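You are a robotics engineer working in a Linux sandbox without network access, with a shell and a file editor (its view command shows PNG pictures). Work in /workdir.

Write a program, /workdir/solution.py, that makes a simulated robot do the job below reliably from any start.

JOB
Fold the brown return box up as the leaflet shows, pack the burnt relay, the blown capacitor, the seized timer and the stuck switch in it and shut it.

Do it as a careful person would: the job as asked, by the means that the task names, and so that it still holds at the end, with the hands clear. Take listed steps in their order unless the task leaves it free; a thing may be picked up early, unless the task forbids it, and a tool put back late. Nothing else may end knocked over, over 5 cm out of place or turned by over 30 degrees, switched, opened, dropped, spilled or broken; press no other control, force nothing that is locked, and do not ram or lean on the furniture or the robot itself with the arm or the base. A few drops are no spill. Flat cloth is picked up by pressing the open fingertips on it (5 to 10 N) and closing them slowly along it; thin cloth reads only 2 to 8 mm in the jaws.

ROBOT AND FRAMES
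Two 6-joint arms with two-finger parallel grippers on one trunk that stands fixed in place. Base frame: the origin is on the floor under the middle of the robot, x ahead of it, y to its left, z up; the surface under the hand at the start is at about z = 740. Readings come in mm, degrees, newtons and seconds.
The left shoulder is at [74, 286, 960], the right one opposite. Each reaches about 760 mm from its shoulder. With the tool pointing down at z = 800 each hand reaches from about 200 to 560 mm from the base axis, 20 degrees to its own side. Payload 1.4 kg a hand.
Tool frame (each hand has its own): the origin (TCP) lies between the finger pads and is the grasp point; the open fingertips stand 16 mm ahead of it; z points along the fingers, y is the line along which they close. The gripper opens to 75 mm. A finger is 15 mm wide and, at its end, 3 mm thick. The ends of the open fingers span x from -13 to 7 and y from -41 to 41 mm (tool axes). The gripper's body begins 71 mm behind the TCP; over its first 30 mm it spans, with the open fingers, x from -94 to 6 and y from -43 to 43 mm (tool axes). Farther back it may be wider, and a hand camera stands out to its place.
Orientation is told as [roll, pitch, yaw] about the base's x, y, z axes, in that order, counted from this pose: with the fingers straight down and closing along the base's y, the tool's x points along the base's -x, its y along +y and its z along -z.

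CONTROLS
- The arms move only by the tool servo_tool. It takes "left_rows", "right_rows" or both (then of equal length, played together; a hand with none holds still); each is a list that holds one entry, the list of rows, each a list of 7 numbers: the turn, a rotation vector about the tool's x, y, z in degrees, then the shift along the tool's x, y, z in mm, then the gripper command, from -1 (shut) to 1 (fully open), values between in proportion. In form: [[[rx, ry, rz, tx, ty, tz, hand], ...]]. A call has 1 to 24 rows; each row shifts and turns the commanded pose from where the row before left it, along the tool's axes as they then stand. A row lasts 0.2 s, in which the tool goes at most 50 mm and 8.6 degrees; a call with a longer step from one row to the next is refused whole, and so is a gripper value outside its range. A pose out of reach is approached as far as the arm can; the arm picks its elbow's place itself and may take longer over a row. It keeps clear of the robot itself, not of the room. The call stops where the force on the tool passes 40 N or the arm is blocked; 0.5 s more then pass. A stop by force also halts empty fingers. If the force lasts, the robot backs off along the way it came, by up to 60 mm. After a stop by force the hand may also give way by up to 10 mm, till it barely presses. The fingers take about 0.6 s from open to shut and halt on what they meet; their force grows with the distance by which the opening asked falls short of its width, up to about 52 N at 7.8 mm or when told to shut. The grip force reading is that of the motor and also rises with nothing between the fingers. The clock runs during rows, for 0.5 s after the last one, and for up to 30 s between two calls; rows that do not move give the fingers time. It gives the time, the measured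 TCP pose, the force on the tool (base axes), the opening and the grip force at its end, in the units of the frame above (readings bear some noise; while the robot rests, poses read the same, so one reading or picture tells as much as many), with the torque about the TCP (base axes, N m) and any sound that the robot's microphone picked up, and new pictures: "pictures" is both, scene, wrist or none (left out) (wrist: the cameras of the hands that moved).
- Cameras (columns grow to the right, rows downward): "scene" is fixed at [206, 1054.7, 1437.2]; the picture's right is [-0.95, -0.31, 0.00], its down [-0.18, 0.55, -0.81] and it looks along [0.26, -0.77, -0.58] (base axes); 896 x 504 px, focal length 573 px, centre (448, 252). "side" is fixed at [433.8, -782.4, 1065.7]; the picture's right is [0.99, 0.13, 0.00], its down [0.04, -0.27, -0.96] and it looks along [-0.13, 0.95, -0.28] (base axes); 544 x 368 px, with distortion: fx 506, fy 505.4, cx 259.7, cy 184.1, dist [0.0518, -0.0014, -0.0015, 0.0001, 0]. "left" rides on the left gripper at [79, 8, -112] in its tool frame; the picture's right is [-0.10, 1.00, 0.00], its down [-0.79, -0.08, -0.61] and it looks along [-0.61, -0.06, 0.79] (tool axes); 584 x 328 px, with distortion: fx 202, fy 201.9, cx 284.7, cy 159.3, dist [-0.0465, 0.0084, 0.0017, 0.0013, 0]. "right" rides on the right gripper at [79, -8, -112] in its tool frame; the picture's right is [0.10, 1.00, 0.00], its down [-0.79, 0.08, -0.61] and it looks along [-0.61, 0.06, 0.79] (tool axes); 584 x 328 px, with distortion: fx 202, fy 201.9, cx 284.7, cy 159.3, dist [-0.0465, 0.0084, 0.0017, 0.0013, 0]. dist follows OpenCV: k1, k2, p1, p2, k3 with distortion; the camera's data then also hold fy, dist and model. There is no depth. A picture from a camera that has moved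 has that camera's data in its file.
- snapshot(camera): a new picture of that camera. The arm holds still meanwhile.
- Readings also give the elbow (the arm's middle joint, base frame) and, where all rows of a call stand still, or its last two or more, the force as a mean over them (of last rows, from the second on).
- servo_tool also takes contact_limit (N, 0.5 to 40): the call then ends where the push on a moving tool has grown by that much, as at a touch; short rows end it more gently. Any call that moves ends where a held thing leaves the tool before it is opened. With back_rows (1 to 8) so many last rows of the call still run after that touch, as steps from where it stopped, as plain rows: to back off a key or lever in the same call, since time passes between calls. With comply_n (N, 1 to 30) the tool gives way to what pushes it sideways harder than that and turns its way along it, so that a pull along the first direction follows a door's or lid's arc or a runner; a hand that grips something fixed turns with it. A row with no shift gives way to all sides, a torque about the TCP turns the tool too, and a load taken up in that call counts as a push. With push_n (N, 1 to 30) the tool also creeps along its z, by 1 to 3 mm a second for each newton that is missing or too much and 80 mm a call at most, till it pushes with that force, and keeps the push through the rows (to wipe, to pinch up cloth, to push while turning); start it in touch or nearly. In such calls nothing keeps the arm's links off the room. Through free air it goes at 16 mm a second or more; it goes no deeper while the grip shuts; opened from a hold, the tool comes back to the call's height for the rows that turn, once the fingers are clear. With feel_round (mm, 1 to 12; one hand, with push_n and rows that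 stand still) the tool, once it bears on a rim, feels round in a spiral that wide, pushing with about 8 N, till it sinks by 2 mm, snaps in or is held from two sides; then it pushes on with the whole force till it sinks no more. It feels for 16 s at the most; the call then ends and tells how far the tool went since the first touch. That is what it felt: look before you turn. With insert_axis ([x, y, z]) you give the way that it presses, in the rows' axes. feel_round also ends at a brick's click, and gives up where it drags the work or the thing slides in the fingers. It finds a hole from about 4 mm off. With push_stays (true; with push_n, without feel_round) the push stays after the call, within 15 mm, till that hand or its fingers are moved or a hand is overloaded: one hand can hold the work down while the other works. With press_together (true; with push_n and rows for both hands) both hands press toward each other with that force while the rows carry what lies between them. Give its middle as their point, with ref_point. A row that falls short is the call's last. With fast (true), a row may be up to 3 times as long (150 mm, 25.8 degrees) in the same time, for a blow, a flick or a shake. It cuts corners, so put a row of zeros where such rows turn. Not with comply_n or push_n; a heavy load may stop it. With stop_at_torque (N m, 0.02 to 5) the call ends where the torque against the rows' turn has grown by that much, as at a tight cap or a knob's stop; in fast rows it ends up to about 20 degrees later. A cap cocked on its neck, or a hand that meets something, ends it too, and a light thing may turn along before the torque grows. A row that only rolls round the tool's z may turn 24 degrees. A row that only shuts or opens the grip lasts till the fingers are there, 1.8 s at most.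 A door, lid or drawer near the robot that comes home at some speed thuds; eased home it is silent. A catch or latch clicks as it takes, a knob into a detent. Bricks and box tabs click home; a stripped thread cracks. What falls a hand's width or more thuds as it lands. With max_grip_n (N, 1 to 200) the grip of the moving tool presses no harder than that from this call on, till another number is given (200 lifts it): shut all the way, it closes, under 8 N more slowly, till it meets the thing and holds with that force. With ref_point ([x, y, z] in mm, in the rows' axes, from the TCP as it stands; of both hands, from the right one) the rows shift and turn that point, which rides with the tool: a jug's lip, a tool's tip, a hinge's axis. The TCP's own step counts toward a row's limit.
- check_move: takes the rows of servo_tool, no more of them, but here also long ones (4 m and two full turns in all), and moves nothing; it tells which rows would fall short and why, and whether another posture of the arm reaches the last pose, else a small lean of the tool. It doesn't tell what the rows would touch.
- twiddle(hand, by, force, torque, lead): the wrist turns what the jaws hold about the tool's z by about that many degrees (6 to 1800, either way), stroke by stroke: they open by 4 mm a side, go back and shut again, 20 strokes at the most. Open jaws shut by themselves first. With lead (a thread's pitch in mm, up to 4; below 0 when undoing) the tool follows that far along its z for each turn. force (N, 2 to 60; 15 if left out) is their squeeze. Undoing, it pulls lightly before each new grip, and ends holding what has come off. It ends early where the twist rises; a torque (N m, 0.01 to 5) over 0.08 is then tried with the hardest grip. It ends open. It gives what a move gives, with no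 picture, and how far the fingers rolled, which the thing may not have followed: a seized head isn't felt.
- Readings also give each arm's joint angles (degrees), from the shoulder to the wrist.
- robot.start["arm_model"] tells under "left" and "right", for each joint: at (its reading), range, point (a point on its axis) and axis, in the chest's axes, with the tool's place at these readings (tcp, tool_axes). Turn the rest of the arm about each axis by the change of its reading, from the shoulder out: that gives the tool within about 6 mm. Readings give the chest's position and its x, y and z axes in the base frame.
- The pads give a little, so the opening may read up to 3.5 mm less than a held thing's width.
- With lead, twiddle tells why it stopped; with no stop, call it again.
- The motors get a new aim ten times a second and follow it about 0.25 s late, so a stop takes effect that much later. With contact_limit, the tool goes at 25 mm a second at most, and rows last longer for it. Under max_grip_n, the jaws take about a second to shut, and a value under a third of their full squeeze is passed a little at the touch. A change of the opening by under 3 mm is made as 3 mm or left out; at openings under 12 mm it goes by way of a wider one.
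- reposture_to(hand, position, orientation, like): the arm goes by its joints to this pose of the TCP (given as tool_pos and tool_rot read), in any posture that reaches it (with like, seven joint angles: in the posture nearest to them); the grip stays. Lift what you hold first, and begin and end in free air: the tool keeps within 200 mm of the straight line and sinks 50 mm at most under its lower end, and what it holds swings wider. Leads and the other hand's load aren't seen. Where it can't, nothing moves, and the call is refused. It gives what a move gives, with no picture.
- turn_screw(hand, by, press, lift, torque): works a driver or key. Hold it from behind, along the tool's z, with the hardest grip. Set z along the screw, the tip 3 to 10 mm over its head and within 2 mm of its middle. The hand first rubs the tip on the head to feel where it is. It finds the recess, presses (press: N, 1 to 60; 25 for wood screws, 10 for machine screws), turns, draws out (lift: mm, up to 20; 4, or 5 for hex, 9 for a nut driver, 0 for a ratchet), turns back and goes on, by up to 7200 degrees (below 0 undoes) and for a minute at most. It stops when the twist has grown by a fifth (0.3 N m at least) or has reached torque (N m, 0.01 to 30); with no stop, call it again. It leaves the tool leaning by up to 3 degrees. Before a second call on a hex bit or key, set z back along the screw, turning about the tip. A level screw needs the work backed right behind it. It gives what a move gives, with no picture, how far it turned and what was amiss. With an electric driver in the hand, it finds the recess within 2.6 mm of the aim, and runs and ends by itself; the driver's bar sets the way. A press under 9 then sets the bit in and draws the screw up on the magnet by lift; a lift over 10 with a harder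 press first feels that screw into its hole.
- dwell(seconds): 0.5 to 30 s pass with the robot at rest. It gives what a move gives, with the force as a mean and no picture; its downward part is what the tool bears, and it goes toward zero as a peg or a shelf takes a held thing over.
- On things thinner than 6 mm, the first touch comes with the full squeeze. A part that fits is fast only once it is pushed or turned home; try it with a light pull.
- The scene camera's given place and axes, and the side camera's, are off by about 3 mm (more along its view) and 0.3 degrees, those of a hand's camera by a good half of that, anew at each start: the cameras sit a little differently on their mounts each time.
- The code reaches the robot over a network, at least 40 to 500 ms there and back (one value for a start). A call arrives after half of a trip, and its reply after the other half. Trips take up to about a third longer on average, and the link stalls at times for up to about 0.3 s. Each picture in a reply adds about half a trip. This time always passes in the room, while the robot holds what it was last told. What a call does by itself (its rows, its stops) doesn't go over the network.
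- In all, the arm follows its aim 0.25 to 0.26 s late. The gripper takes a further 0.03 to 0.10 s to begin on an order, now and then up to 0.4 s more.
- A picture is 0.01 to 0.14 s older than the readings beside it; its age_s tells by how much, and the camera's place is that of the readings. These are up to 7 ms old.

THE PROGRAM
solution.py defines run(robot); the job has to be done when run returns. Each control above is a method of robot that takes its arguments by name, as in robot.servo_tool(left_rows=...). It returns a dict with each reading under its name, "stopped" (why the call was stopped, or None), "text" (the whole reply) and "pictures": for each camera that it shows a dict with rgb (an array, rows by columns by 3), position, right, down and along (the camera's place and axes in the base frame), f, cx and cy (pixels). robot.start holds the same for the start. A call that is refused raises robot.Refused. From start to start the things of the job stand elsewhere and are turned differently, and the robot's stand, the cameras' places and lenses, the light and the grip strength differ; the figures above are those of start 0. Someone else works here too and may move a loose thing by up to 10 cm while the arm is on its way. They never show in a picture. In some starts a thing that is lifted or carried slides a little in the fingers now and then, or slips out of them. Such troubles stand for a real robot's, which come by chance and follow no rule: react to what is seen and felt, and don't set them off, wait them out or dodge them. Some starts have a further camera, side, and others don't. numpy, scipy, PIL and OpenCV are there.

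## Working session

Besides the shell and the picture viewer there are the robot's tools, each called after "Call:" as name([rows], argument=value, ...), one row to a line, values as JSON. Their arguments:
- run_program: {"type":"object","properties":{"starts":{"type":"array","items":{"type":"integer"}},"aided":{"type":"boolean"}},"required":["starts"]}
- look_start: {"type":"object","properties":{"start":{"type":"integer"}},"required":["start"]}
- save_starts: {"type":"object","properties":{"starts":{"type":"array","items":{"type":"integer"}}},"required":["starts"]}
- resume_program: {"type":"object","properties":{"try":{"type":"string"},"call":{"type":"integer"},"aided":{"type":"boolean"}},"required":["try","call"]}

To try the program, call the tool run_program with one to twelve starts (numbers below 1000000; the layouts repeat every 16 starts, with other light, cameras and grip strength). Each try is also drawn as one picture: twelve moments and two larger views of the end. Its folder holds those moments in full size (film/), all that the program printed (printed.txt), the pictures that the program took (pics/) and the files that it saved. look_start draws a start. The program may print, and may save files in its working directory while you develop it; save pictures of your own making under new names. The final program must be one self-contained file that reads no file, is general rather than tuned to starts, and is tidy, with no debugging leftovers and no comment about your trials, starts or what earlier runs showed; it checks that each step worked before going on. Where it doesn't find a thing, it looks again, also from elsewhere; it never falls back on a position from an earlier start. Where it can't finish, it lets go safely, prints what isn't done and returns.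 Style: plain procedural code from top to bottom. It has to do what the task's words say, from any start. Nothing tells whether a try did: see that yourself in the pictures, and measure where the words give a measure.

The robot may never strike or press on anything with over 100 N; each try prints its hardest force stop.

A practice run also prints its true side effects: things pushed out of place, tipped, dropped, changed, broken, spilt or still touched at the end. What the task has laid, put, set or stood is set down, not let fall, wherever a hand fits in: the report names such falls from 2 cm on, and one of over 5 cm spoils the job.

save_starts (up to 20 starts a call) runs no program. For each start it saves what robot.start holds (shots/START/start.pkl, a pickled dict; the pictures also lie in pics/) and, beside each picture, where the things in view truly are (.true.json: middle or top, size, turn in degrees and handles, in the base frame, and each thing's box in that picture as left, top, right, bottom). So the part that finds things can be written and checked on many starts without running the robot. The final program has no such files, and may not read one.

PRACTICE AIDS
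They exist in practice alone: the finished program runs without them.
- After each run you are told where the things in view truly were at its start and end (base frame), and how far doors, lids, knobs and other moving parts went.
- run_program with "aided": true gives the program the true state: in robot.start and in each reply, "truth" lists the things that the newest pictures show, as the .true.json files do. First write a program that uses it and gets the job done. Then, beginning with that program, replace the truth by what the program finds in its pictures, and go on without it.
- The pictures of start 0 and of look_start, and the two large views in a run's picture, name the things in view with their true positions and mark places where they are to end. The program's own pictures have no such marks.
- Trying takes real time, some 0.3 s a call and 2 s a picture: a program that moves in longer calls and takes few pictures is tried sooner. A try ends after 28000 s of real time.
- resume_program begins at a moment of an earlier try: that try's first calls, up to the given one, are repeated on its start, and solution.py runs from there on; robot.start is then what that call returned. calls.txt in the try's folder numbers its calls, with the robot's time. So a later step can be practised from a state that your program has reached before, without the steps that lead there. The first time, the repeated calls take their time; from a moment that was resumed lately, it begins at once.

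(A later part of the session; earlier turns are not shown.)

```bash
cd /workdir; cat p/b_see.py p/c_look.py
```

```text
# ---------------------------------------------------------------- the blank

def block(u0, u1, v0, v1):
    return [(u0, v0), (u1, v0), (u1, v1), (u0, v1)]


def list_panels():
    """Name, parent, a point of the crease, the way out from it and the outline, all as it lies flat."""
    panels = [('floor', None, (0, 0), (0, 1), block(-91.5, 91.5, -81.5, 81.5)),
              ('front wall', 'floor', (0, -81.7), (0, -1), block(-92.5, 92.5, -130.8, -81.7)),
              ('wall top', 'front wall', (0, -130.8), (0, -1), block(-88, 88, -137.4, -130.8)),
              ('inner wall', 'wall top', (0, -137.4), (0, -1), block(-86.5, 86.5, -183.5, -137.4)),
              ('back wall', 'floor', (0, 81.5), (0, 1), block(-90, 90, 81.5, 130.4)),
              ('lid', 'back wall', (0, 130.4), (0, 1), block(-86.7, 86.7, 130.4, 283.7)),
              ('flap', 'lid', (0, 283.7), (0, 1), [(-82, 283.7), (82, 283.7), (70, 324), (-70, 324)])]
    for side, s in SIGN.items():
        for name, parent, (u, v), (du, dv), outline in (
                ('side', 'floor', (91.5, 0), (1, 0), block(91.5, 140.5, -78.3, 78.3)),
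                ('front ear', side + ' side', (0, -78.3), (0, -1), [(95.5, -137), (129, -137), (138.5, -119),
                                                                    (138.5, -78.3), (95.5, -78.3)]),
                ('back ear', side + ' side', (0, 78.3), (0, 1), [(94.5, 78.3), (139, 78.3), (139, 115),
                                                                 (128, 134), (94.5, 134)]),
                ('wing', 'lid', (86.7, 0), (1, 0), [(86.7, 136), (104, 145), (118, 161), (128.5, 182),
                                                    (128.5, 260), (86.7, 276)])):
            panels.append((side + ' ' + name, parent, (s * u, v), (s * du, dv),
                           [(s * a, b) for a, b in outline[::s]]))
    return panels


def list_edges():
    """Points along all outlines with their panel and direction, and each outline as half planes."""
    owner, points, along, fences = [], [], [], np.zeros((len(PANELS), 8, 3))
    for k, panel in enumerate(PANELS):
        corners = np.c_[panel[4], np.zeros(len(panel[4]))]
        for j, (a, b) in enumerate(zip(corners, np.roll(corners, -1, 0))):
            n = max(1, round(np.linalg.norm(b - a) / 7))
            out = np.cross(unit(b - a), UP)
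            fences[k, j] = out[0], out[1], -out @ a
            owner += [k] * n
            points += [a + (b - a) * (i + 0.5) / n for i in range(n)]
            along += [unit(b - a)] * n
    return np.array(owner), np.array(points), np.array(along), fences


def line_of(name):
    """A panel and all that it hangs on."""
    return [] if name is None else [name] + line_of(PANELS[NAMES.index(name)][1])


PANELS = list_panels()
NAMES = [panel[0] for panel in PANELS]
OWNER, EDGE, EDGE_WAY, FENCES = list_edges()
HANGS_ON = np.array([[other in line_of(name) for other in NAMES] for name in NAMES])
CREASE = np.array([(*panel[2], 0) for panel in PANELS], float)
AXIS = np.cross([(*panel[3], 0) for panel in PANELS], UP)
FOLDS = 6       # a fit's figures: x, y, z of the box, the camera's turn, the box's heading, the folds


def panel_frames(fit, pivot):
    """Turn and shift that take each panel from the flat blank to where a camera sees it."""
    turns = Rotation.from_rotvec(AXIS * np.radians(fit[FOLDS:])[:, None]).as_matrix()
    error = Rotation.from_rotvec(np.radians(fit[3:6])).as_matrix()
    R, t = [error @ turn(UP, fit[FOLDS] - 90)], [pivot + error @ (fit[:3] + 1.5 * UP - pivot)]
    for k in range(1, len(PANELS)):
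        j = NAMES.index(PANELS[k][1])
        R.append(R[j] @ turns[k])
        t.append(t[j] + R[j] @ (CREASE[k] - turns[k] @ CREASE[k]))
    return np.array(R), np.array(t)


def first_hits(R, t, eye, rays):
    """The nearest panel on each ray (-1 for none) and how far off it is."""
    start = np.einsum('kji,kj->ki', R, eye - t)
    local = np.einsum('kji,nj->kni', R, rays)
    far = -start[:, None, 2] / (local[..., 2] + 1e-9)
    points = start[:, None] + far[..., None] * local
    points[..., 2] = 1
    far[((points @ FENCES.transpose(0, 2, 1)).max(2) > 0.4) | (far < 0)] = 1e6
    return np.where(far.min(0) < 1e6, far.argmin(0), -1), far.min(0)


# ---------------------------------------------------------------- pictures

def project(view, points):
    """Column and row of points; far outside the picture for those that the camera cannot see."""
    d = np.asarray(points, float) - view.position
    z = d @ view.along
    x, y = d @ view.right / np.maximum(z, 1), d @ view.down / np.maximum(z, 1)
    r2 = np.minimum(x * x + y * y, 6)
    k1, k2, p1, p2, k3 = view.dist
    g = 1 + r2 * (k1 + r2 * (k2 + r2 * k3))
    x, y = x * g + 2 * p1 * x * y + p2 * (r2 + 2 * x * x), y * g + p1 * (r2 + 2 * y * y) + 2 * p2 * x * y
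    pixels = np.stack([view.f * x + view.cx - 0.5, view.fy * y + view.cy - 0.5], -1)
    return np.where((z > 1)[..., None], np.clip(pixels, -9000, 9000), -9000).astype(np.float32)


def sample(view, image, points):
    """The image's values at a grid of points; 0 outside it."""
    return cv2.remap(image, project(view, points), None, cv2.INTER_LINEAR)


def robot_hulls(hand, margin):
    """Convex clouds of points that cover a hand and its arm."""
    p, R = read_pose(hand)
    _, _, at, _ = arm_pose(hand, joints(hand))
    half = opening(hand) / 2
    hulls = [[(x, s * (half + y), z) for x, z, thick in ((7, 17, 3), (-7, 17, 3), (9, -72, 26), (-82, -72, 26))
              for y in (0, thick)] for s in (-1, 1)]
    hulls.append([(x, y, z) for x in (-96, 4) for y in (-52, 52) for z in (-65, -101)])
    hulls = [p + np.array(hull, float) @ R.T for hull in hulls]
    balls = unit([(x, y, z) for x in (-1, 0, 1) for y in (-1, 0, 1) for z in (-1, 0, 1) if x or y or z])
    hulls = [(hull[:, None] + margin * balls).reshape(-1, 3) for hull in hulls]
    if margin > 3:
        neck, eye = p + R @ [-44, 0, -115], p + R @ [85, 0, -122]
        for a, b, radius in ((neck, at[4], 42), (neck, eye, 16), (eye, eye, 26), (at[3], at[3], 55),
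                             (at[3], at[2], 45), (at[2], at[1], 50), (at[1], at[0], 60)):
            hulls.append(np.vstack([a + (radius + margin) * balls, b + (radius + margin) * balls]))
    return hulls


def table_grid(x0, x1, y0, y1, step, height=0):
    x, y = np.meshgrid(np.arange(x0, x1, step), np.arange(y0, y1, step), indexing='ij')
    return np.stack([x, y, np.full(x.shape, TABLE + height)], -1)


def make_view(camera, picture):
    """A picture with its camera's data, and maps of what is free of the robot and what is card."""
    view = SimpleNamespace(camera=camera, **{'fy': picture['f'], 'dist': np.zeros(5), **picture})
    view.pivot = tip(camera) if camera in HANDS else np.array(view.position, float)
    view.free = np.ones(view.rgb.shape[:2], np.float32)
    for hand in HANDS:
        for hull in robot_hulls(hand, 2 if hand == camera else 8):
            hull = hull[(hull - view.position) @ view.along > 25]
            if len(hull) > 2:
                cv2.fillConvexPoly(view.free, cv2.convexHull(project(view, hull).astype(np.int32)), 0)
    rgb = cv2.GaussianBlur(view.rgb.astype(np.float32), (0, 0), 0.7)
    grid = table_grid(300, 720, -450, 300, 6)
    seen = sample(view, rgb, grid)[sample(view, view.free, grid) > 0.99]
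    seen = seen if len(seen) > 200 else rgb.reshape(-1, 3)
    warmth = (seen[:, 0] - seen[:, 2]) / (seen[:, 0] + seen[:, 2] + 12)
    grey = seen[warmth < max(0.1, np.percentile(warmth, 10))]
    white = np.median(grey[grey.sum(1) >= np.median(grey.sum(1))], 0)
    view.colour = rgb / white
    red, blue = view.colour[..., 0], view.colour[..., 2]
    view.card = np.clip(((red - blue) / (red + blue + 0.08) - 0.03) / 0.12, 0, 1)
    view.light = np.log(view.colour.mean(2) + 0.08)
    return view


def take_view(camera):
    return make_view(camera, S.robot.snapshot(camera=camera)['pictures'][camera])


# ---------------------------------------------------------------- fitting the box to a picture

def visible_edges(view, fit):
    """The outline points that a view should show. Their normals are a pixel long and point off the card."""
    R, t = panel_frames(fit, view.pivot)
    points = np.einsum('nij,nj->ni', R[OWNER], EDGE) + t[OWNER]
    keep = np.flatnonzero(sample(view, view.free, points[None])[0] > 0.99)
    far = np.linalg.norm(points[keep] - view.position, axis=1)
    keep = keep[first_hits(R, t, view.position, unit(points[keep] - view.position))[1] > far - 6]
    points, owner = points[keep], OWNER[keep]
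    rays = unit(points - view.position)
    pixel = ((points - view.position) @ view.along / view.f)[:, None]
    along = np.einsum('nij,nj->ni', R[owner], EDGE_WAY[keep])
    normal = unit(np.cross(along, rays) + 1e-9)
    a, b = (first_hits(R, t, view.position, unit(points + s * normal * (2.5 * pixel + 2) - view.position))[0]
            for s in (-1, 1))
    faces = [R[k, :, 2] * np.sign((R[k, :, 2] * rays).sum(1))[:, None] for k in (a, b)]
    rim = (a < 0) != (b < 0)
    ridge = (a >= 0) & (b >= 0) & ((faces[0] * faces[1]).sum(1) < 0.75)
    normal[a < 0] *= -1
    points = points + normal * (1.5 * rim * np.abs((R[owner, :, 2] * normal).sum(1)))[:, None]
    use = rim | ridge
    return SimpleNamespace(points=points[use], normal=(normal * pixel)[use], along=(along * pixel)[use],
                           owner=owner[use], rim=rim[use], R=R, t=t)


def edge_strength(view, edges, reach):
    """How much each place along each normal, up to reach pixels either way, looks like its edge."""
    steps = np.arange(-reach - 2, reach + 3)[:, None]
    line = edges.points[:, None] + steps * edges.normal[:, None]
    maps = np.dstack([view.card, view.light, view.free])
    card, light, free = np.moveaxis(
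        sum(sample(view, maps, line + s * edges.along[:, None]) for s in (-1.5, 0, 1.5)) / 3, 2, 0)
    rim = (card[:, :-4] + card[:, 1:-3] - card[:, 3:-1] - card[:, 4:]) / 2
    ridge = np.tanh(3.5 * np.abs(light[:, 1:-3] - light[:, 3:-1])) * np.minimum(card[:, :-4], card[:, 4:])
    strength = np.where(edges.rim[:, None], np.maximum(rim, 0), 0.8 * ridge)
    return strength * (np.minimum(free[:, :-4], free[:, 4:]) > 0.99)


def edge_slopes(view, fit, edges):
    """By how many pixels each edge point moves along its normal for each of the fit's figures."""
    normal = edges.normal / (edges.normal ** 2).sum(1)[:, None]
    axes = np.einsum('kij,kj->ki', edges.R, np.vstack([UP, AXIS[1:]]))
    pivots = np.einsum('kij,kj->ki', edges.R, CREASE) + edges.t
    folds = (np.cross(edges.points[:, None] - pivots, normal[:, None]) * axes).sum(2) * HANGS_ON[edges.owner]
    return np.hstack([normal, np.radians(np.cross(edges.points - view.pivot, normal)), np.radians(folds)])


def refine(view, start, guess, doubt, narrowing=(1, 0.7, 0.45, 0.3, 0.2, 0.1, 0.05, 0.02)):
    """Moves a fit from start till the model's edges lie on the picture's, held back by guess and doubt."""
    fit = start
    for k in narrowing:
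        edges = visible_edges(view, fit)
        if len(edges.rim) < 8:
            break
        J = edge_slopes(view, fit, edges)
        width = np.clip(1.3 * k * np.linalg.norm(J * doubt, axis=1), 1.5, 16)
        reach = int(2 * width.max()) + 1
        steps = np.arange(-reach, reach + 1)
        strength = edge_strength(view, edges, reach)
        liked = strength * np.exp(-0.5 * (steps / width[:, None]) ** 2)
        near = strength ** 3 * (np.abs(steps - steps[liked.argmax(1)][:, None]) <= 2)
        offset = near @ steps / (near.sum(1) + 1e-9)
        trust = np.clip(2 * near.max(1) ** (1 / 3) - 0.4, 0, 1) * (liked.max(1) > 0.05)
        trust *= np.where(edges.rim, 1, 0.5) / (2 + width ** 2 / 4)
        change = np.zeros(len(fit))
        for scale in (1.5, 0.8, 0.5):
            weight = trust / (1 + ((offset - J @ change) / (scale * width + 0.4)) ** 2) ** 2
            A = J.T @ (weight[:, None] * J) + np.diag(doubt ** -2.0)
            change = np.linalg.solve(A, J.T @ (weight * offset) + (guess - fit) / doubt ** 2)
        fit = fit + change
    return fit


def support(view, fit):
    """How well a picture bears a fit out: in all, as a length of rim, and as a share of the rim in view."""
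    edges = visible_edges(view, fit)
    if edges.rim.sum() < 8:
        return 0, 0, 0
    good = np.clip(edge_strength(view, edges, 1).max(1) / 0.5, 0, 1)
    rays = edges.points - view.position
    gaps = np.linalg.norm(np.cross(rays[:, None], unit(rays)), axis=2)
    weight = 1 / np.maximum(1 - gaps / 7, 0).sum(1)
    rim = weight * edges.rim
    return weight @ np.where(edges.rim, good - 0.4, 0.6 * (good - 0.15)), rim @ good, rim @ good / rim.sum()


def merit(view, fit):
    return support(view, fit)[0]


def believable(view, fit):
    _, length, share = support(view, fit)
    return length > 12 and share > 0.65


def search(view, fit, spin, far):
    """Fits, within spin and far of the one given, whose shadows on the table cover most card and least else."""
    cell, half = 5, 76
    x, y = fit[:2] - far - cell * half
    size = 2 * (far + cell * half) + 1
    evidence = sample(view, (2 * view.card - 1) * view.free, table_grid(x, x + size, y, y + size, cell))
    found = []
    for change in np.arange(-spin, spin + 1, 5):
        trial = fit.copy()
        trial[FOLDS] += change
        shape = np.zeros((2 * half + 1, 2 * half + 1), np.uint8)
        for panel, R, t in zip(PANELS, *panel_frames(trial, view.pivot)):
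            rays = np.array(panel[4], float) @ R[:, :2].T + t - view.position
            shadow = view.position + rays * ((TABLE - view.position[2]) / np.minimum(rays[:, 2:], -20))
            cv2.fillConvexPoly(shape, np.round((shadow - fit[:3])[:, 1::-1] / cell + half).astype(np.int32), 1)
        pattern = 2.0 * shape - cv2.dilate(shape, np.ones((9, 9)))
        _, score, _, (j, i) = cv2.minMaxLoc(cv2.matchTemplate(evidence, pattern.astype(np.float32), cv2.TM_CCORR))
        trial[:2] += np.array([i, j]) * cell - far
        found.append((score, trial))
    return [trial for _, trial in sorted(found, key=lambda item: -item[0])[:5]]


def fit_view(view, shift=8, spin=1.5, unsure=()):
    """The best fit of the box near where it is believed to be; unsure gives folds with their ranges."""
    guess = S.fit.copy()
    guess[2:6] = TABLE + S.offset[view.camera][2], 0, 0, S.twist.get(view.camera, 0)
    tilt = (2, 3, 3, 2) if view.camera in HANDS else (1, 0.01, 0.01, 0.01)
    doubt = np.r_[shift, shift, tilt, spin, np.where(S.creased[1:], 3, 0.3)]
    loose = doubt.copy()
    ranges = [(FOLDS + NAMES.index(name), low, high) for name, low, high in unsure]
    for k, low, high in ranges:
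        loose[k] = min(8, (high - low) / 4)

    def worth(fit):
        return merit(view, fit) - 0.5 * (((fit - guess) / doubt)[:FOLDS + 1] ** 2).sum() - 0.04 * np.abs(fit - guess).sum()

    def folded(fit, k, a):
        return np.r_[fit[:k], a, fit[k + 1:]]

    fit = refine(view, guess, guess, loose)
    if support(view, fit)[2] < 0.88:
        fits = [refine(view, guess + np.pad(1.5 * shift * way(a)[:2], (0, len(guess) - 2)), guess, loose)
                for a in range(45, 360, 90)]
        fits += [refine(view, folded(guess, k, a), folded(guess, k, a), loose)
                 for k, low, high in ranges[:1] for a in np.arange(low + 8, high, 20)]
        fit = max([fit] + fits, key=worth)
    for k, low, high in ranges:
        fit = max([folded(fit, k, a) for a in (fit[k], *np.arange(low, high + 1, 4))], key=worth)
        guess[k], doubt[k] = fit[k], 5
    return refine(view, fit, guess, doubt, (0.2, 0.1, 0.05)) if unsure else fit


def believe(fit):
    S.fit, S.origin, S.heading = fit, fit[:3], fit[FOLDS]
    S.U, S.V = way(S.heading - 90), way(S.heading)


def go_by(camera):
    """Shifts the believed place of the box to where a camera has it: each camera and its hand are a little off."""
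    believe(np.r_[S.fit[:2] + S.offset[camera][:2] - S.offset[S.camera][:2], TABLE + S.offset[camera][2], S.fit[3:]])
    S.camera = camera


def locate(view, spin=30, far=130):
    """Looks for the box farther afield in one view, if need be with the last folds otherwise. Tells whether it is there."""
    go_by(view.camera)
    before = S.fit
    trials = search(view, np.r_[S.fit[:3], 0, 0, 0, S.fit[FOLDS:]], spin, far)
    for unsure in ([], [(name, -60 * ('ear' in name), 112) for name in S.changed])[:1 + bool(S.changed)]:
        fits = []
        for S.fit in trials:
            fits.append(fit_view(view, 10, 4, unsure))
        fit = max(fits, key=lambda f: merit(view, f))
        if believable(view, fit):
            believe(fit)
            return True
    believe(before)
    return False


def look(camera, shift=8, spin=1.5, unsure=()):
    """Takes a picture and finds the box as that camera has it; a box far from its place stops the step."""
    view = take_view(camera)
    share = (0.5 if camera in S.compared else 1) * (camera != S.camera)
    shift = shift if camera in S.compared else 16
    go_by(camera)
    before = S.origin
    fit = fit_view(view, shift, spin, unsure)
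    if not believable(view, fit):
        if not locate(take_view('scene')):
            find_again()
            raise Trouble('the box was lost from sight')
        go_by(camera)
        fit = fit_view(view, 14, 2, unsure)
    if believable(view, fit):
        believe(fit)
    if apart(S.origin, [before]) > 25 + 2 * shift:
        raise Trouble('the box has been moved')
    S.offset[camera] += (S.origin - before) * [share, share, 0]
    S.twist[camera] += 0.5 * (S.fit[5] - S.twist[camera])
    S.compared.add(camera)
    return view


def find_again():
    """Looks for the box from above with each camera in turn."""
    for hand in HANDS:
        unpin(hand)
        rest(hand)
    if locate(take_view('scene'), 90, 200):
        return
    for k, hand in product(range(3), HANDS[::-1]):
        go(hand, *lookout(hand, k), clear=200)
        if locate(take_view(hand), 90, 200):
            return
        rest(hand)
    raise Trouble('the box is not to be seen')


def lookout(hand, k=0):
    """A place, axes and opening from which a hand's camera sees much of the table."""
    x, y, lean = ((300, 150, 15), (410, 130, -5), (310, 340, 5))[k]
    return np.array([x, -y * SIGN[hand], TABLE + 210]), upright(0, lean, (-1, 0, 0)), 75


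def at(u, v, z=0):
    return S.origin + u * S.U + v * S.V + z * UP


def in_box(point):
    return np.array([S.U, S.V, UP]) @ (point - S.origin)


def fold(name):
    return S.fit[FOLDS + NAMES.index(name)]


def expect(name, angle):
    S.fit[FOLDS + NAMES.index(name)] = angle
    S.creased[NAMES.index(name)] = True
    S.changed = [other for other in NAMES if other == name or other in S.changed]


def on_panel(name, u, v, lift=0, folds=()):
    """Where a point of the flat blank is now, or would be with some folds at other angles."""
    fit = np.r_[S.fit[:3], 0, 0, 0, S.fit[FOLDS:]]
    for other, angle in dict(folds).items():
        fit[FOLDS + NAMES.index(other)] = angle
    R, t = panel_frames(fit, S.origin)
    return R[NAMES.index(name)] @ [u, v, lift] + t[NAMES.index(name)]


# ---------------------------------------------------------------- finding the parts

PARTS = {'burnt relay': (40, 32, (5, 8)),       # length, width, and the middle as told from the red label
         'blown capacitor': (47, 33, (0, 7)),
         'seized timer': (54, 44, (11, 11)),
         'stuck switch': (42, 26, (0, 0))}
PART_TOP = 20.5


def righted(view, error):
    """The view with its camera turned back by the error found for it."""
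    T = Rotation.from_rotvec(np.radians(error)).as_matrix().T
    return SimpleNamespace(**{**vars(view), 'position': view.pivot + T @ (view.position - view.pivot),
                              'right': T @ view.right, 'down': T @ view.down, 'along': T @ view.along})


def redness(colour):
    red, green, blue = np.moveaxis(colour, -1, 0)
    return (red - green - np.maximum(green - blue, 0)) / (red + green + 0.15)


def red_marks(view, x0, x1, y0, y1, height=PART_TOP):
    """Middle, direction, length and breadth of each red patch at the height of a part's top."""
    grid = table_grid(x0, x1, y0, y1, 1, height)
    red = cv2.GaussianBlur(sample(view, redness(view.colour) * view.free, grid), (0, 0), 1.5)
    cores = red > np.maximum(0.055, 0.5 * cv2.dilate(red, np.ones((25, 25))))
    count, labels, stats, _ = cv2.connectedComponentsWithStats(cores.astype(np.uint8))
    marks = []
    for k in range(1, count):
        if 45 < stats[k, 4] < 750:
            points = grid[labels == k]
            spreads, axes = np.linalg.eigh(np.cov(points[:, :2].T))
            marks.append((points.mean(0), heading(axes[:, 1]), *np.sqrt(12 * np.abs(spreads[::-1]))))
    return marks


def patch(view, image, middle, yaw, xs, ys):
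    x, y = np.meshgrid(xs, ys, indexing='ij')
    return sample(view, image, middle + x[..., None] * way(yaw) + y[..., None] * way(yaw + 90))


def outline_merit(view, middle, yaw, length, width):
    """How well a top of that size, lying there, is marked out by edges and free of them inside."""
    logs = np.log(patch(view, view.colour, middle, yaw, np.arange(-34, 35), np.arange(-34, 35)) + 0.08)
    a, b, total = round(length / 2), round(width / 2), 0
    for image, a, b in ((logs, a, b), (logs.transpose(1, 0, 2), b, a)):
        steps = np.tanh(5 * np.abs(image[3:] - image[:-3]).max(2))[:, 37 - b:32 + b]
        lines = np.percentile(steps, 30, axis=1)
        total += lines[31 - a:35 - a].max() + lines[31 + a:35 + a].max() - lines[37 - a:29 + a].mean()
    return total / 4


def parts_near(view, place, far=130, height=PART_TOP):
    """The parts that a close view shows round a place: name, middle and direction of each."""
    parts = []
    for label, yaw, length, breadth in red_marks(view, place[0] - far, place[0] + far,
                                                 place[1] - far, place[1] + far, height):
        if not (17 < length < 38 and length > 1.5 * breadth):
            continue
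        red, _, blue = np.median(patch(view, view.colour, label, yaw, np.arange(-16, 17), [-9, 9]), (0, 1))
        options = []
        for name, (long, wide, (dx, dy)) in PARTS.items():
            for a in yaw + np.array([0, -5, 5, 180, 175, 185]):
                middle = label + dx * way(a) + dy * way(a + 90)
                dot = redness(patch(view, view.colour, label, a, np.arange(23, 28), np.arange(18, 23))).mean() > 0.1
                sign = {'seized timer': 2 * dot - 1, 'stuck switch': 2 * (blue - red > 0.15 * (blue + red)) - 1}
                options.append((outline_merit(view, middle, a, long, wide) + 0.6 * sign.get(name, 0), name, middle, a))
        score, name, middle, a = max(options, key=lambda option: option[0])
        if score > 0.25:
            parts.append(SimpleNamespace(name=name, place=middle * [1, 1, 0] + TABLE * UP, yaw=a, score=score))
    return sorted(parts, key=lambda part: np.linalg.norm((part.place - place)[:2]))


def spot_parts(views, right_end):
    """Rough places of the parts in distant views."""
    spots = []
    for view in views:
        for middle, _, length, _ in red_marks(view, 130, 780, right_end, 240):
            ring = patch(view, view.colour, middle, 0, [-45, 0, 45], [-45, 0, 45]).reshape(-1, 3)
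            plain = (np.ptp(ring, axis=1) < 0.2 * ring.max(1)) & (ring.min(1) > 0.2)
            if length < 40 and plain.sum() >= 3 and on_free_ground(middle):
                spots.append((np.linalg.norm(middle - view.position) / view.f, middle - PART_TOP * UP))
    places = []
    for _, place in sorted(spots, key=lambda spot: spot[0]):
        if all(np.linalg.norm(place - other) > 42 for other in places):
            places.append(place)
    return places


def upright_view(view):
    """A hand camera's view, set right by the box if that is in it."""
    fit = fit_view(view, 14, 0.5)
    return righted(view, fit[3:6]) if believable(view, fit) else view


def on_free_ground(points):
    """Whether points keep out of the far left of the table, where the leaflet stands, or within the blank's first place."""
    return (points[..., None, :2] <= S.bounds).all(-1).any(-1)
```

```bash
cd /workdir; cat p/d_parts.py p/z_debug.py; cat build.py
```

```text
# ---------------------------------------------------------------- moving the parts

GRASP = np.array([0.0, 0.0, 6.0])       # the point of the tool that goes to a part's middle
PARKING = [np.array([x, y, TABLE]) for x in (618, 548) for y in (-335, -262)]
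HANDOVER = [np.array([x, y, TABLE]) for x in (450, 380, 310, 510) for y in (-100, -170, -30)]
FLAT_STATION = (388, -10, 0)        # x, y and heading for the sides and ears
MAIN_STATION = (380, -170, 90)      # for the front wall, the flap, packing and shutting
WING_STATION = (310, -30, 0)


def off_blank(place, pose):
    """How far a place is from the flat blank when that lies at x, y and heading."""
    x, y, a = np.moveaxis(np.asarray(pose, float), -1, 0)
    u = np.abs((place[0] - x) * sin(a) - (place[1] - y) * cos(a))
    v = (place[0] - x) * cos(a) + (place[1] - y) * sin(a)
    return np.min([np.hypot(np.maximum(u - half, 0), np.maximum(np.maximum(low - v, v - high), 0))
                   for half, low, high in ((141, -137, 134), (129, 134, 268), (88, -186, 324))], 0)


def box_pose():
    return np.array([*S.origin[:2], S.heading])


def survey():
    """Rough places of the parts, seen from the next pair of lookouts."""
    S.surveys += 1
    go_both(*(lookout(hand, (S.surveys - 1) % 3) for hand in HANDS), clear=200)
    views = [upright_view(take_view(hand)) for hand in HANDS] + [take_view('scene')]
    rest('left')
    return spot_parts(views, -365 if S.surveys < 3 else -480)


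def inspect(place):
    """The parts round a place as a hand's camera shows them from close by, the nearest first."""
    hand = 'right' if np.linalg.norm(place - shoulder('right')) < 665 else 'left'
    out = (place - shoulder(hand)) * [1, 1, 0]
    spot = shoulder(hand) + unit(out) * np.clip(np.linalg.norm(out), 190, 560) + 95 * UP
    for shift, lean in product((0, 30, 60), (5, -10, 20, -25, 35)):
        R = upright(heading(out), lean, out)
        if reaches(hand, spot + [shift, 0, 0], R):
            break
    if hand == 'left' or tip('left')[1] < 300:
        rest(OTHER[hand])
    go(hand, spot + [shift, 0, 0], R, 75)
    return parts_near(take_view(hand), place)


def jaw_gap(part, crosswise):
    return min(PARTS[part.name][0 if crosswise else 1] + 28, 75)


def choose_grip(part, goals, others):
    """A hand, tool axes and opening to take a part with, and the first goal that it can be set down at."""
    picks = []
    for hand, quarter, pitch in product(HANDS, (0, 180, 90, 270), range(-25, 46, 5)):
        yaw, gap = part.yaw + quarter, jaw_gap(part, quarter % 180)
        R = upright(yaw, pitch, way(yaw))
        corners = np.vstack([BULK - GRASP, [(0, side * (gap / 2 + 6), 10) for side in (-1, 1)]]) @ R.T
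        room = min(apart(part.place + corner, others) for corner in corners if corner[2] < 22)
        if all(reaches(hand, part.place + z * UP, R, GRASP) for z in (12, 62)):
            picks.append((abs(pitch - 15) + 25 * (quarter % 180 > 0) + 6 * max(38 - room, 0), hand, R, gap, pitch))
    for place, yaw, steepest in goals:
        for _, hand, R, gap, pitch in sorted(picks, key=lambda pick: pick[0]):
            Q = upright(yaw, pitch, way(yaw))
            if pitch <= steepest and all(reaches(hand, place + z * UP, Q, GRASP) for z in (12, 62)):
                return hand, R, gap, place, Q
    return None


def draw_into_reach(part, others):
    """Presses the fingertips on a part that lies where it cannot be gripped, and draws it over the table."""
    hand = min(HANDS, key=lambda hand: apart(part.place, [shoulder(hand)]))
    out, top = part.place - shoulder(hand), PART_TOP * UP
    axes = [upright(heading(out) + roll * SIGN[hand], lean, out)
            for lean in (0, -15, 15, -30, 30, -40, 40, 45, 50, 55, 60) for roll in (0, 90)]
    axes = [R for R in axes if all(reaches(hand, part.place + z * UP, R) for z in (15, 55))]
    pulls = [r * way(a) for r in (50, 80, 110) for a in range(0, 360, 15)]
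    pulls = [pull for pull in pulls if axes and reaches(hand, part.place + pull + top, axes[0]) and all(
        S.room_at(part.place + k * pull) and apart(part.place + k * pull, others) > 55 for k in (0.5, 1))]
    if not pulls:
        raise Trouble('the %s is out of reach' % part.name)
    R, pull = axes[0], min(pulls, key=lambda pull: apart(part.place + pull, HANDOVER))
    rest(OTHER[hand])
    go(hand, part.place + top + 35 * UP, R, 0, clear=70)
    seen = parts_near(take_view(hand), part.place, 70)
    if seen and apart(part.place, [seen[0].place]) < 28:
        start = seen[0].place + top + lag(hand) * [1, 1, 0]
        move(hand, [to(start + 12 * UP), pressing(hand, start, R, -4 * UP)], step=10)
        move(hand, [pressing(hand, start + k * pull, R, 2 * unit(pull) - 4 * UP) for k in (0, 0.5, 1)], step=12)
        part.place = tip(hand) * [1, 1, 0] + TABLE * UP
        move(hand, [to(tip(hand), R), to(tip(hand) + 60 * UP)])


def take_part(part, goals, others):
    """Picks a part up. Gives the hand and where to put it, or None if it is no longer or not yet held."""
    relays = [(place, heading(place - shoulder(hand)), 45) for hand in HANDS[::-1] for place in HANDOVER
              if apart(place, others + [part.place]) > 75 and S.room_at(place)]
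    choice = choose_grip(part, goals + relays, others)
    if not choice:
        return draw_into_reach(part, others)
    hand, R, gap, goal, Q = choice
    if hand == 'left':
        rest('right')
    go(hand, part.place + 55 * UP, R, 75, GRASP, 70)
    seen = parts_near(take_view(hand), part.place, 70)
    if not seen or apart(part.place, [seen[0].place]) > 28 or abs(wrap(seen[0].yaw - part.yaw, 180)) > 20:
        return None
    R = turn(UP, wrap(seen[0].yaw - part.yaw, 180)) @ R
    part.place = seen[0].place
    ahead = lag(hand, GRASP) * [1, 1, 0]
    move(hand, [to(part.place + ahead + 50 * UP, R, gap), to(part.place + ahead + 26 * UP),
                to(part.place + ahead + 6 * UP, rows=4)], GRASP, step=15)
    S.level = tip(hand, GRASP)[2] - TABLE
    settle(hand, part.place + S.level * UP, GRASP)
    if grip(hand, 15) > 18 and S.level < 27:
        move(hand, [to(part.place + 55 * UP)], GRASP, step=20)
        if opening(hand) > 18:
            S.carrying = hand, part.place, R
            return hand, goal, Q
    release(hand, 75, 45 * UP)
    return None


def put_down(hand, place, R, clear):
    """Sets the held part down and lets it go. Tells whether it was still held."""
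    go(hand, place + (S.level + 25) * UP, R, None, GRASP, clear)
    held = opening(hand) > 18
    if held:
        move(hand, [to(place + lag(hand, GRASP) * [1, 1, 0] + (S.level - 12) * UP)], GRASP, step=7)
    S.carrying = None
    release(hand, min(opening(hand) + 16, 75), 60 * UP)
    return held


def park_parts():
    """Moves the parts out of the way, as far as there is room for them."""
    S.room_at = lambda place: off_blank(place, box_pose()) > 40
    for _ in range(30):
        if len(S.parked) == len(PARTS):
            return
        S.spots = [spot for spot in S.spots if apart(spot, S.parked) > 45]
        if not S.spots:
            S.spots = survey()
            continue
        S.spots.sort(key=lambda spot: (off_blank(spot, FLAT_STATION), spot[0]))
        seen = [part for part in inspect(S.spots.pop(0)) if apart(part.place, S.parked) > 45]
        if not seen:
            continue
        part = seen[0]
        S.spots = [other.place for other in seen[1:]] + [
            spot for spot in S.spots if apart(spot, [other.place for other in seen]) > 45]
        others = S.spots + S.parked
        free = [place for place in PARKING if apart(place, others) > 58 and S.room_at(place)]
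        if not free:
            S.spots.append(part.place)
            return
        taken = take_part(part, [(free[0], 0, 45)], others)
        if taken and put_down(*taken, 62):
            (S.parked if taken[1] is free[0] else S.spots).append(taken[1])
        else:
            S.spots.append(part.place)
    raise Trouble('only %d of the parts were found' % len(S.parked))


# ---------------------------------------------------------------- pushing the flat blank into place

MIDDLE, SPREAD = 65, 150        # v of the blank's centre of friction, and the radius at which that friction acts
OUTLINE = np.array([(side * u, v) for side in (-1, 1) for u, v in (
    (88, -186), (135, -132), (141, 0), (137, 128), (129, 190), (129, 260), (70, 324))], float)


def list_pushes():
    """Pushes on the blank's edge, which turn it, and drags on its face, which don't.

    For each: the point that it acts on, the way in from the edge, the motion (u, v, turn) and its length."""
    edges = [((side * u, v), (-side * du, dv)) for side in (-1, 1) for u, vs, du, dv in (
        (140, (-105, -55, 0, 40, 65, 100), 1, 0), (128, (200, 240), 1, 0), (112, [-137], 0, 1),
        (65, [-184], 0, 1), (0, [-184], 0, 1), (108, [268], 0.35, -0.94), (45, [324], 0, -1)) for v in vs]
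    pushes = []
    for (point, inward), slant, length in product(edges, (-22, 0, 22), (20, 45, 80, 130)):
        lever, (du, dv, _) = np.subtract(point, (0, MIDDLE)), way(heading(inward) + slant)
        spin = (lever[0] * dv - lever[1] * du) / SPREAD ** 2
        scale = length / np.hypot(du - spin * lever[1], dv + spin * lever[0])
        pushes.append((*point, *inward, du * scale, dv * scale, np.degrees(spin * scale), length))
    home = np.array([S.U, S.V])[:, :2] @ (FLAT_STATION - box_pose())[:2]
    shifts = [home] + [length * way(a)[:2] for length in (45, 100, 180) for a in range(0, 360, 24)]
    for point, shift in product(((0, 0), (0, 205), (-60, 0), (60, 0), (0, -55)), shifts):
        pushes.append((*point, 0, 0, *shift, 0, np.linalg.norm(shift)))
    return np.array(pushes)


def placed(poses, points):
    """x and y of points (u, v) of the box when it lies at poses (x, y, heading)."""
    a, u, v = poses[..., 2], points[..., 0], points[..., 1]
    return poses[..., :2] + np.stack([u * sin(a) + v * cos(a), v * sin(a) - u * cos(a)], -1)


def pushed(poses, pushes, share=1.0):
    """The poses of the blank after a share of each push."""
    du, dv, spin = np.moveaxis(share * pushes[..., 4:7], -1, 0)
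    middle = placed(poses, np.array([0, MIDDLE]))
    a = poses[..., 2] + spin / 2
    middle = middle + np.sinc(spin / 360)[..., None] * np.stack([du * sin(a) + dv * cos(a),
                                                                  dv * sin(a) - du * cos(a)], -1)
    turned = np.concatenate([middle, (a + spin / 2)[..., None]], -1)
    return np.concatenate([placed(turned, np.array([0, -MIDDLE])), turned[..., 2:]], -1)


def misplaced(poses, station):
    """How far poses are from a station; up to 1 will do."""
    off = poses - np.array(station)
    return np.sqrt((off[..., 0] / 20) ** 2 + (off[..., 1] / 25) ** 2 + (wrap(off[..., 2]) / 8) ** 2)


def pushing_hand(start, end):
    """For the ways of a fingertip: whether the left hand is the one to go them, and whether it can."""
    far = [np.maximum(*(np.linalg.norm(p - shoulder(hand)[:2], axis=-1) for p in (start, end))) for hand in HANDS]
    near = [np.minimum(*(np.linalg.norm(p - shoulder(hand)[:2], axis=-1) for p in (start, end))) for hand in HANDS]
    cost = [np.where((n > 190) & (f < 570), np.abs(f - 350), 999) for n, f in zip(near, far)]
    return cost[0] < cost[1], np.minimum(*cost) < 999


def plan_push():
    """The first of a few pushes that take the blank to its station, clear of the leaflet, the parts and the edge."""
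    pushes, poses, firsts, costs = list_pushes(), box_pose()[None], np.array([-1]), np.zeros(1)
    corners = placed(poses[0], OUTLINE)
    best = (np.inf, None)
    for _ in range(6):
        i, k = np.indices((len(poses), len(pushes))).reshape(2, -1)
        ends = pushed(poses[i], pushes[k])
        start = placed(poses[i], pushes[k, :2] - 30 * pushes[k, 2:4])
        end = placed(ends, pushes[k, :2])
        good = pushing_hand(start, end)[1] & on_free_ground(start + 35) & on_free_ground(end + 35)
        good &= np.minimum(start[:, 0], end[:, 0]) > max(S.near_edge, 255)
        for place in S.parked + S.spots:
            good &= np.minimum(*(np.linalg.norm(p - place[:2], axis=1) for p in (start, end))) > 55
        i, k, ends = i[good], k[good], ends[good]
        cost = costs[i] + 1 + pushes[k, 7] / 250
        order = np.argsort(cost + 0.4 * misplaced(ends, FLAT_STATION))[:6000]
        i, k, ends, cost = i[order], k[order], ends[order], cost[order]
        good = np.ones(len(i), bool)
        for between in (pushed(poses[i], pushes[k], 0.5), ends):
            points = placed(between[:, None], OUTLINE)
            good &= on_free_ground(points).all(1) & (points[..., 0].max(1) < max(790, corners[:, 0].max()))
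            good &= points[..., 0].min(1) > min(150, corners[:, 0].min() - 10)
            for place in S.parked + S.spots:
                good &= off_blank(place, between) > min(42, off_blank(place, box_pose()) - 3)
        _, kept = np.unique(np.round(ends[good] / [20, 20, 8]), axis=0, return_index=True)
        kept = np.flatnonzero(good)[np.sort(kept)[:120]]
        if not len(kept):
            break
        poses, firsts, costs = ends[kept], np.where(firsts[i[kept]] < 0, k[kept], firsts[i[kept]]), cost[kept]
        totals = costs + 2 * np.maximum(misplaced(poses, FLAT_STATION) - 0.5, 0)
        best = min(best, (totals.min(), firsts[totals.argmin()]))
        if best[0] < costs.min() + 1:
            break
    if best[1] is None:
        raise Trouble('the blank cannot be pushed into place')
    return pushes[best[1]]


def push_points(push):
    """The way of the fingertip through a push or a drag."""
    points = [placed(box_pose(), push[:2] - 30 * push[2:4])]
    points += [placed(pushed(box_pose(), push, share), push[:2] + 4 * push[2:4]) for share in (0.05, 0.25, 0.5, 0.75, 1)]
    return [np.array([*point, TABLE]) for point in points]


def push_blank():
    """Takes the flat blank to its station, with a fingertip that slides on the table or presses on the card."""
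    for _ in range(16):
        if misplaced(box_pose(), FLAT_STATION) < 1:
            return
        push = plan_push()
        points = push_points(push)
        hand = 'left' if pushing_hand(points[0][:2], points[-1][:2])[0] else 'right'
        outs = [point - shoulder(hand) for point in points]
        axes = [upright(heading(out), np.interp(np.linalg.norm(out), [400, 570], [6, 30]), out) for out in outs]
        axes = [swing_to_reach(hand, R[:, 1], [(p, R), (p + 60 * UP, R)]) @ R for p, R in zip(points, axes)]
        rest(OTHER[hand])
        go(hand, points[0] + 70 * UP, axes[0], 0, clear=70)
        look(hand)
        points, ahead = push_points(push), lag(hand) * [1, 1, 0]
        move(hand, [to(points[0] + ahead + 18 * UP), to(points[0] + ahead - 12 * UP, rows=4)])
        depth, onward = (tip(hand)[2] - TABLE) * UP, unit(points[-1] - points[-2])
        move(hand, [pressing(hand, point + depth, R, 3 * onward - 4 * UP) for point, R in zip(points, axes)], step=14)
        move(hand, [to(tip(hand) - 4 * onward + 15 * UP, axes[-1]), to(tip(hand) - 10 * onward + 90 * UP)])
        S.fit[[0, 1, FOLDS]] = pushed(box_pose(), push)
        if not locate(take_view('scene'), 25, 130):
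            find_again()
        go_by(hand)
    raise Trouble('the blank would not go into place')


def clear_table():
    """Finds the blank and the parts, parks the parts and pushes the blank to where both hands reach it."""
    views = {camera: make_view(camera, S.robot.start['pictures'][camera]) for camera in ('scene', *HANDS)}
    if not locate(views['scene'], 180, 230):
        find_again()
    corners = placed(box_pose(), OUTLINE)
    S.bounds = np.vstack([corners + 12, (480, 9999), (9999, 215)])
    S.near_edge = corners[:, 0].min() + 15
    S.spots = spot_parts([views['scene']] + [upright_view(views[hand]) for hand in HANDS], -365)
    rest('left')
    park_parts()
    if not locate(take_view('scene')):
        find_again()
    push_blank()
    park_parts()
    if len(S.parked) < len(PARTS):
        raise Trouble('there is no room to put the parts aside')


# ================================================================ DEVELOPMENT ONLY
import sys, time, pickle, base64, zlib, traceback
np.set_printoptions(precision=1, suppress=True, linewidth=250)
D = SimpleNamespace(t0=time.time(), file=open('log.txt', 'a'), T={}, looks=0, step='', n=0)
SHORT = {'right front ear': 'RFe', 'left front ear': 'LFe', 'right back ear': 'RBe', 'left back ear': 'LBe', 'right side': 'RS',
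         'left side': 'LS', 'front wall': 'FW', 'wall top': 'WT', 'inner wall': 'IW', 'back wall': 'BW', 'lid': 'LID',
         'left lid wing': 'LW', 'right lid wing': 'RW', 'lid flap': 'FL', 'left wing': 'LW', 'right wing': 'RW', 'flap': 'FL'}
def log(*a):
    print(*a, file=D.file, flush=True)
def truth_line(r):
    T = {t['name'].replace('brown return box ', ''): t for t in r.get('truth') or []}
    D.T.update(T)
    s = ' '.join('%s=%.0f' % (SHORT[k], t['now']) for k, t in T.items() if k in SHORT and abs(t['now']) > 1.5)
    b = T.get('brown return box')
    return s + (' box(%.0f,%.0f,%.0f,%.0f t%s)' % (*b['centre'], b['yaw'] + 90, b['tilt']) if b else '')
def iv(v):
    return '(' + ','.join('%.0f' % x for x in v) + ')'
class Proxy:
    def __init__(s, robot):
        s.r, s.start, s.Refused = robot, robot.start, robot.Refused
    def __getattr__(s, name):
        def call(**a):
            names = [f.name for f in traceback.extract_stack()[:-1]]
            names = [n for n in names[names.index('run_debug') + 1:] if n not in ('play', 'move', 'carry_out', 'look_debug', 'run_plain', '<listcomp>')]
            if name == 'servo_tool' and any(n in names[-1:] for n in PICS):
                a['pictures'] = 'wrist'
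            r = getattr(s.r, name)(**a)
            D.n += 1
            old, S.reply = S.reply, r
            if name == 'servo_tool':
                M = np.array([S.U, S.V, UP])
                hands = [h for h in HANDS if h + '_rows' in a]
                extra = [l[:230] for l in r['text'].split('\n') if not l.startswith(('left_', 'right_', 'time_s', 'chest', 'left joints', 'right joints', 'stops so far', 'picture'))]
                log(D.n, '%.0f/%.0f' % (time.time() - D.t0, r['time_s']), '>'.join(names[-2:]), 'r%d' % len(a[hands[0] + '_rows'][0]),
                    *['%s%s e%s F%s o%.0f' % (h[0].upper(), iv(in_box(tip(h))), iv(-M @ lag(h)), iv(M @ force(h)), opening(h)) for h in hands],
                    truth_line(r) if 'pictures' in a else '', *(['\n      !!', extra] if extra else []))
            elif name == 'snapshot':
                log(D.n, '   ', '>'.join(names[-3:-1]), a['camera'], 'TRUE', truth_line(r))
                D.shot = r
                pickle.dump((a['camera'], {**old, **r}, state()), open('shot%03d.pkl' % D.n, 'wb'))
            S.reply = old
            return r
        return call
def state():
    return pickle.loads(pickle.dumps({k: v for k, v in vars(S).items() if k not in ('robot', 'reply', 'room_at')}))
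def fit_line():
    return ' '.join('%s=%.0f' % (SHORT[n], fold(n)) for n in NAMES[1:] if abs(fold(n)) > 1.5) + ' box(%.0f,%.0f,%.0f,%.0f) err%s off%s' % (*S.origin, S.heading, iv(S.fit[3:6]), iv(S.offset[S.camera]))
_look, _locate, _carry_out, _parts_near, _spot_parts, _plan_push = look, locate, carry_out, parts_near, spot_parts, plan_push
def look_debug(camera, shift=8, spin=1.5, unsure=()):
    t = time.process_time()
    try:
        view = _look(camera, shift, spin, unsure)
        _, n, good = support(view, S.fit)
        log('        FIT', fit_line(), 'good %.2f of %d' % (good, n), [shift, spin, list(unsure)] if unsure else '', 'cpu %.1f' % (time.process_time() - t))
        return view
    except Trouble:
        log('        FIT failed', fit_line(), [shift, spin, list(unsure)])
        raise
look = look_debug
def locate(view, *a):
    found = _locate(view, *a)
    log('        LOCATE', view.camera, found, fit_line())
    return found
def true_parts():
    return ' '.join('%s%s' % (k.split()[1][:3], iv([*t['centre'], t['yaw'], t['tilt']])) for k, t in D.T.items() if k in PARTS)
def parts_near(*a):
    parts = _parts_near(*a)
    log('        PARTS', *['%s%s' % (p.name.split()[1][:3], iv([*p.place[:2], p.yaw, 10 * p.score])) for p in parts], '| TRUE', true_parts())
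    return parts
def spot_parts(*a):
    spots = _spot_parts(*a)
    log('        SPOTS', *[iv(p[:2]) for p in spots], '| TRUE', true_parts())
    return spots
def plan_push():
    t = time.process_time()
    push = _plan_push()
    log('        PUSH', push, '->', pushed(box_pose(), push), 'cpu %.1f' % (time.process_time() - t))
    return push
def carry_out(what, *a):
    k = [s[0] for s in ALL_STEPS].index(what)
    n = D.n
    log('=====', k, what, 'after call', n)
    pickle.dump(state(), open('state%02d.pkl' % k, 'wb'))
    t = S.reply['time_s']
    done = _carry_out(what, *a)
    D.step += '%d:%s/%.0fs%s ' % (k, n, S.reply['time_s'] - t, '' if done else ' FAILED')
    return done
_print = print
def print(*a, **k):
    _print(*(a if 'file' in k else [str(x)[:110] if str(x).startswith('Not done') else x for x in a]), **k)
    if 'file' not in k:
        log('#####', *a)
ALL_STEPS = list(STEPS)
run_plain, _begin = run, begin
def begin(robot):
    _begin(robot)
    truth_line(robot.start)
    D.n = CALL
    if RESUME:
        vars(S).update(pickle.loads(zlib.decompress(base64.b64decode(RESUME))))
        S.room_at = lambda place: True
        S.changed = []
def run_debug(robot):
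    STEPS[:] = ALL_STEPS[FIRST:LAST + 1]
    try:
        run_plain(Proxy(robot))
    except Exception:
        print(traceback.format_exc()[-900:])
    print(D.step, 'real %.0f' % (time.time() - D.t0))
run = run_debug
"""build.py [final | first last [try_dir] [pics=a,b]]"""
import sys, base64, zlib
src=''.join(open(f'/workdir/p/{f}.py').read() for f in ('a_arm','b_see','c_look','d_parts','e_fold'))
args=[a for a in sys.argv[1:] if '=' not in a]; opts=dict(a.split('=') for a in sys.argv[1:] if '=' in a)
if args[:1]!=['final']:
    first,last=(int(args[0]),int(args[1])) if args else (0,99)
    res=base64.b64encode(zlib.compress(open(f'/workdir/runs/{args[2]}/state{first:02d}.pkl','rb').read())).decode() if len(args)>2 else ''
    src+=open('/workdir/p/z_debug.py').read()+f"FIRST, LAST, PICS, RESUME = {first}, {last}, {opts['pics'].split(',') if 'pics' in opts else []}, {res!r}\n"
    call=0
    if len(args)>2:
        import re; call=int(opts.get('call') or re.search(r'===== %d .* after call (\d+)'%first,open(f'/workdir/runs/{args[2]}/log.txt').read())[1]); print('resume',args[2],'call',call)
    src+=f"CALL = {call}\n"
    src+=f"ATTEMPTS = {opts.get('tries',2)}\n"
    if 'extra' in opts: src+=open(opts['extra']).read()
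open(opts.get('out','/workdir/solution.py'),'w').write(src); compile(src,'solution.py','exec'); print(len(src.split('\n')),'lines')
```

```bash
cd /workdir; ./lg 054 211 300
```

```text
211 l: RS=86 RBe=-35 RFe=-35 box(387,-6,741,2) |  RS=85 RFe=-36 RBe=-25 box(388,-6,742,2) 0.93
===== 5 fold in the right front ear after call 211
213 l:  box(387,-6,741,2) |   box(389,-4,743,2) 0.97
214 pin L(-43,24,0) e(32,20,43) F(0,1,16)
215 r:  box(387,-6,741,2) |   box(384,1,740,2) 0.91
216 swing_ear R(116,-109,26) e(-2,1,2) F(1,1,1) o50
217 grip R(112,-111,25) e(-6,-1,1) F(-1,-1,2) o2
218 swing_ear R(52,-91,27) e(2,-11,-4) F(0,1,0) o2
220 r: RFe=31 box(388,-6,741,2) |  RFe=33 box(381,3,742,2) 0.89
221 pinch_ear R(121,-115,71) e(-2,2,1) F(-1,2,0) o60
222 pinch_ear R(116,-113,35) e(21,-48,10) F(3,-7,4) o60
223 pinch_ear R(92,-72,37) e(13,-49,12) F(5,-10,5) o17
224 pinch_ear R(83,-112,73) e(2,-1,-2) F(1,0,-1) o50
225 r: RFe=53 box(397,-5,741,6) |  RFe=56 box(395,-2,741,4) 0.92
##### Trouble when trying to fold in the right front ear: the right front ear does not stay in.
229 s:  box(397,-5,741,6) | LOCATE scene True  box(391,-25,740,4) 
231 l:  box(397,-5,741,6) |   box(397,-3,743,5) 0.95
232 pin L(-40,22,-1) e(37,18,43) F(-1,0,15)
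233 r:  box(397,-5,741,6) |   box(395,-1,741,5) 0.91
234 pinch_ear R(105,-122,70) e(-3,0,0) F(-1,1,0) o60
235 pinch_ear R(98,-82,30) e(2,-17,5) F(0,-3,2) o60
236 pinch_ear R(89,-41,27) e(0,-3,2) F(0,-3,1) o10
237 pinch_ear R(83,-113,73) e(1,-2,-2) F(0,3,-1) o50
238 r: RFe=88 box(394,-5,741,4) |  RFe=90 box(393,-0,740,4) 0.91
===== 6 fold in the right back ear after call 239
241 l:  box(394,-6,741,4) |  LS=84 box(394,-5,743,4) 0.91
242 pin L(-46,-27,0) e(36,18,37) F(0,-1,14)
243 r: LS=87 box(394,-6,741,4) |  LS=84 box(398,-2,740,4) 0.84
244 swing_ear R(114,110,28) e(-3,2,5) F(0,-1,1) o50
245 grip R(114,108,27) e(-3,0,4) F(0,0,1) o2
246 swing_ear R(51,94,28) e(-3,13,2) F(-1,2,1) o2
248 r: RBe=24 box(395,-6,741,4) |  RBe=23 box(397,1,742,4) 0.95
249 pinch_ear R(127,115,68) e(-2,-1,-2) F(0,3,0) o60
250 pinch_ear R(94,57,23) e(-4,6,1) F(-2,3,1) o60
251 pinch_ear R(91,50,26) e(-1,5,1) F(-3,6,0) o7
252 pinch_ear R(81,97,70) e(-1,-1,-5) F(0,-1,-1) o50
253 r: RBe=88 RS=82 box(395,-6,741,4) |  RS=82 RBe=89 box(395,-1,743,4) 0.96
===== 7 fold in the left front ear after call 254
256 r:  box(394,-6,741,4) |   box(397,-2,741,4) 0.94
257 pin R(41,36,3) e(-33,31,47) F(-1,-4,15)
258 l: RS=90 RBe=58 box(395,-6,746,5 t3) |  RS=82 RBe=89 box(394,-3,741,4) 0.94
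259 swing_ear L(-118,-110,28) e(1,-3,1) F(1,0,1) o50
260 grip L(-117,-111,25) e(3,-4,-2) F(-1,1,0) o2
261 swing_ear L(-53,-93,25) e(-3,-12,-6) F(3,2,-2) o2
263 l: LFe=21 box(395,-8,745,5 t3) |  LFe=22 RS=84 RBe=89 box(396,-5,744,4) 0.84
264 pinch_ear L(-129,-116,69) e(2,-1,-1) F(1,1,0) o59
265 pinch_ear L(-111,-103,28) e(-15,-38,3) F(-2,-6,3) o59
266 pinch_ear L(-101,-71,30) e(-19,-43,5) F(-5,-9,5) o7
267 pinch_ear L(-86,-111,71) e(-4,0,-4) F(0,1,0) o50
268 l: RBe=54 LS=90 box(409,-21,741,4) |  LS=87 LFe=26 RBe=89 box(409,-17,740,4) 0.92
##### Trouble when trying to fold in the left front ear: the left front ear does not stay in.
272 s: RS=87 box(409,-21,742,4) | LOCATE scene True LFe=26 box(407,-42,740,3) 
274 r: RBe=68 box(409,-21,742,4) |  LFe=26 RBe=89 box(408,-17,742,3) 0.93
275 take_wall R(92,-1,28) e(-1,2,4) F(0,-1,0) o40
276 grip R(91,-2,27) e(-2,0,2) F(0,-1,0) o2
277 slide R(83,-22,26) e(0,3,0) F(-1,1,2) o2
278 settle R(84,-24,27) e(0,3,-1) F(0,2,0) o2
280 r:  box(399,-17,741,-4) |  LFe=26 RBe=89 box(398,-15,744,-3) 0.94
282 r:  box(399,-17,741,-4) |  LFe=26 RBe=88 box(400,-17,744,-3) 0.97
283 pin R(44,29,1) e(-34,26,42) F(-1,-1,13)
284 l: RBe=64 box(399,-17,746,-4 t3) |  LS=95 RBe=88 box(402,-9,744,-3) 0.92
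285 pinch_ear L(-126,-118,68) e(2,-2,-2) F(2,2,0) o60
286 pinch_ear L(-108,-103,28) e(-13,-39,3) F(-2,-6,2) o60
287 pinch_ear L(-95,-73,31) e(-12,-45,6) F(0,-3,3) o9
288 pinch_ear L(-84,-112,70) e(-3,0,-5) F(0,0,-2) o50
289 l:  box(411,-33,741,-5) |  RBe=88 box(413,-27,740,-3) 0.91
##### Trouble when trying to fold in the left front ear: the left front ear does not stay in.
##### Not done: fold in the left front ear, fold in the left back ear, fold the front wall, bend the back wall, fold the right wing, fold the left wing, fold the flap, raise the back wall, pack the pa
##### 1:75/39s 2:97/59s 3:134/68s 4:181/44s 5:211/60s 6:239/31s 7:254/71s FAILED  real 1632
```

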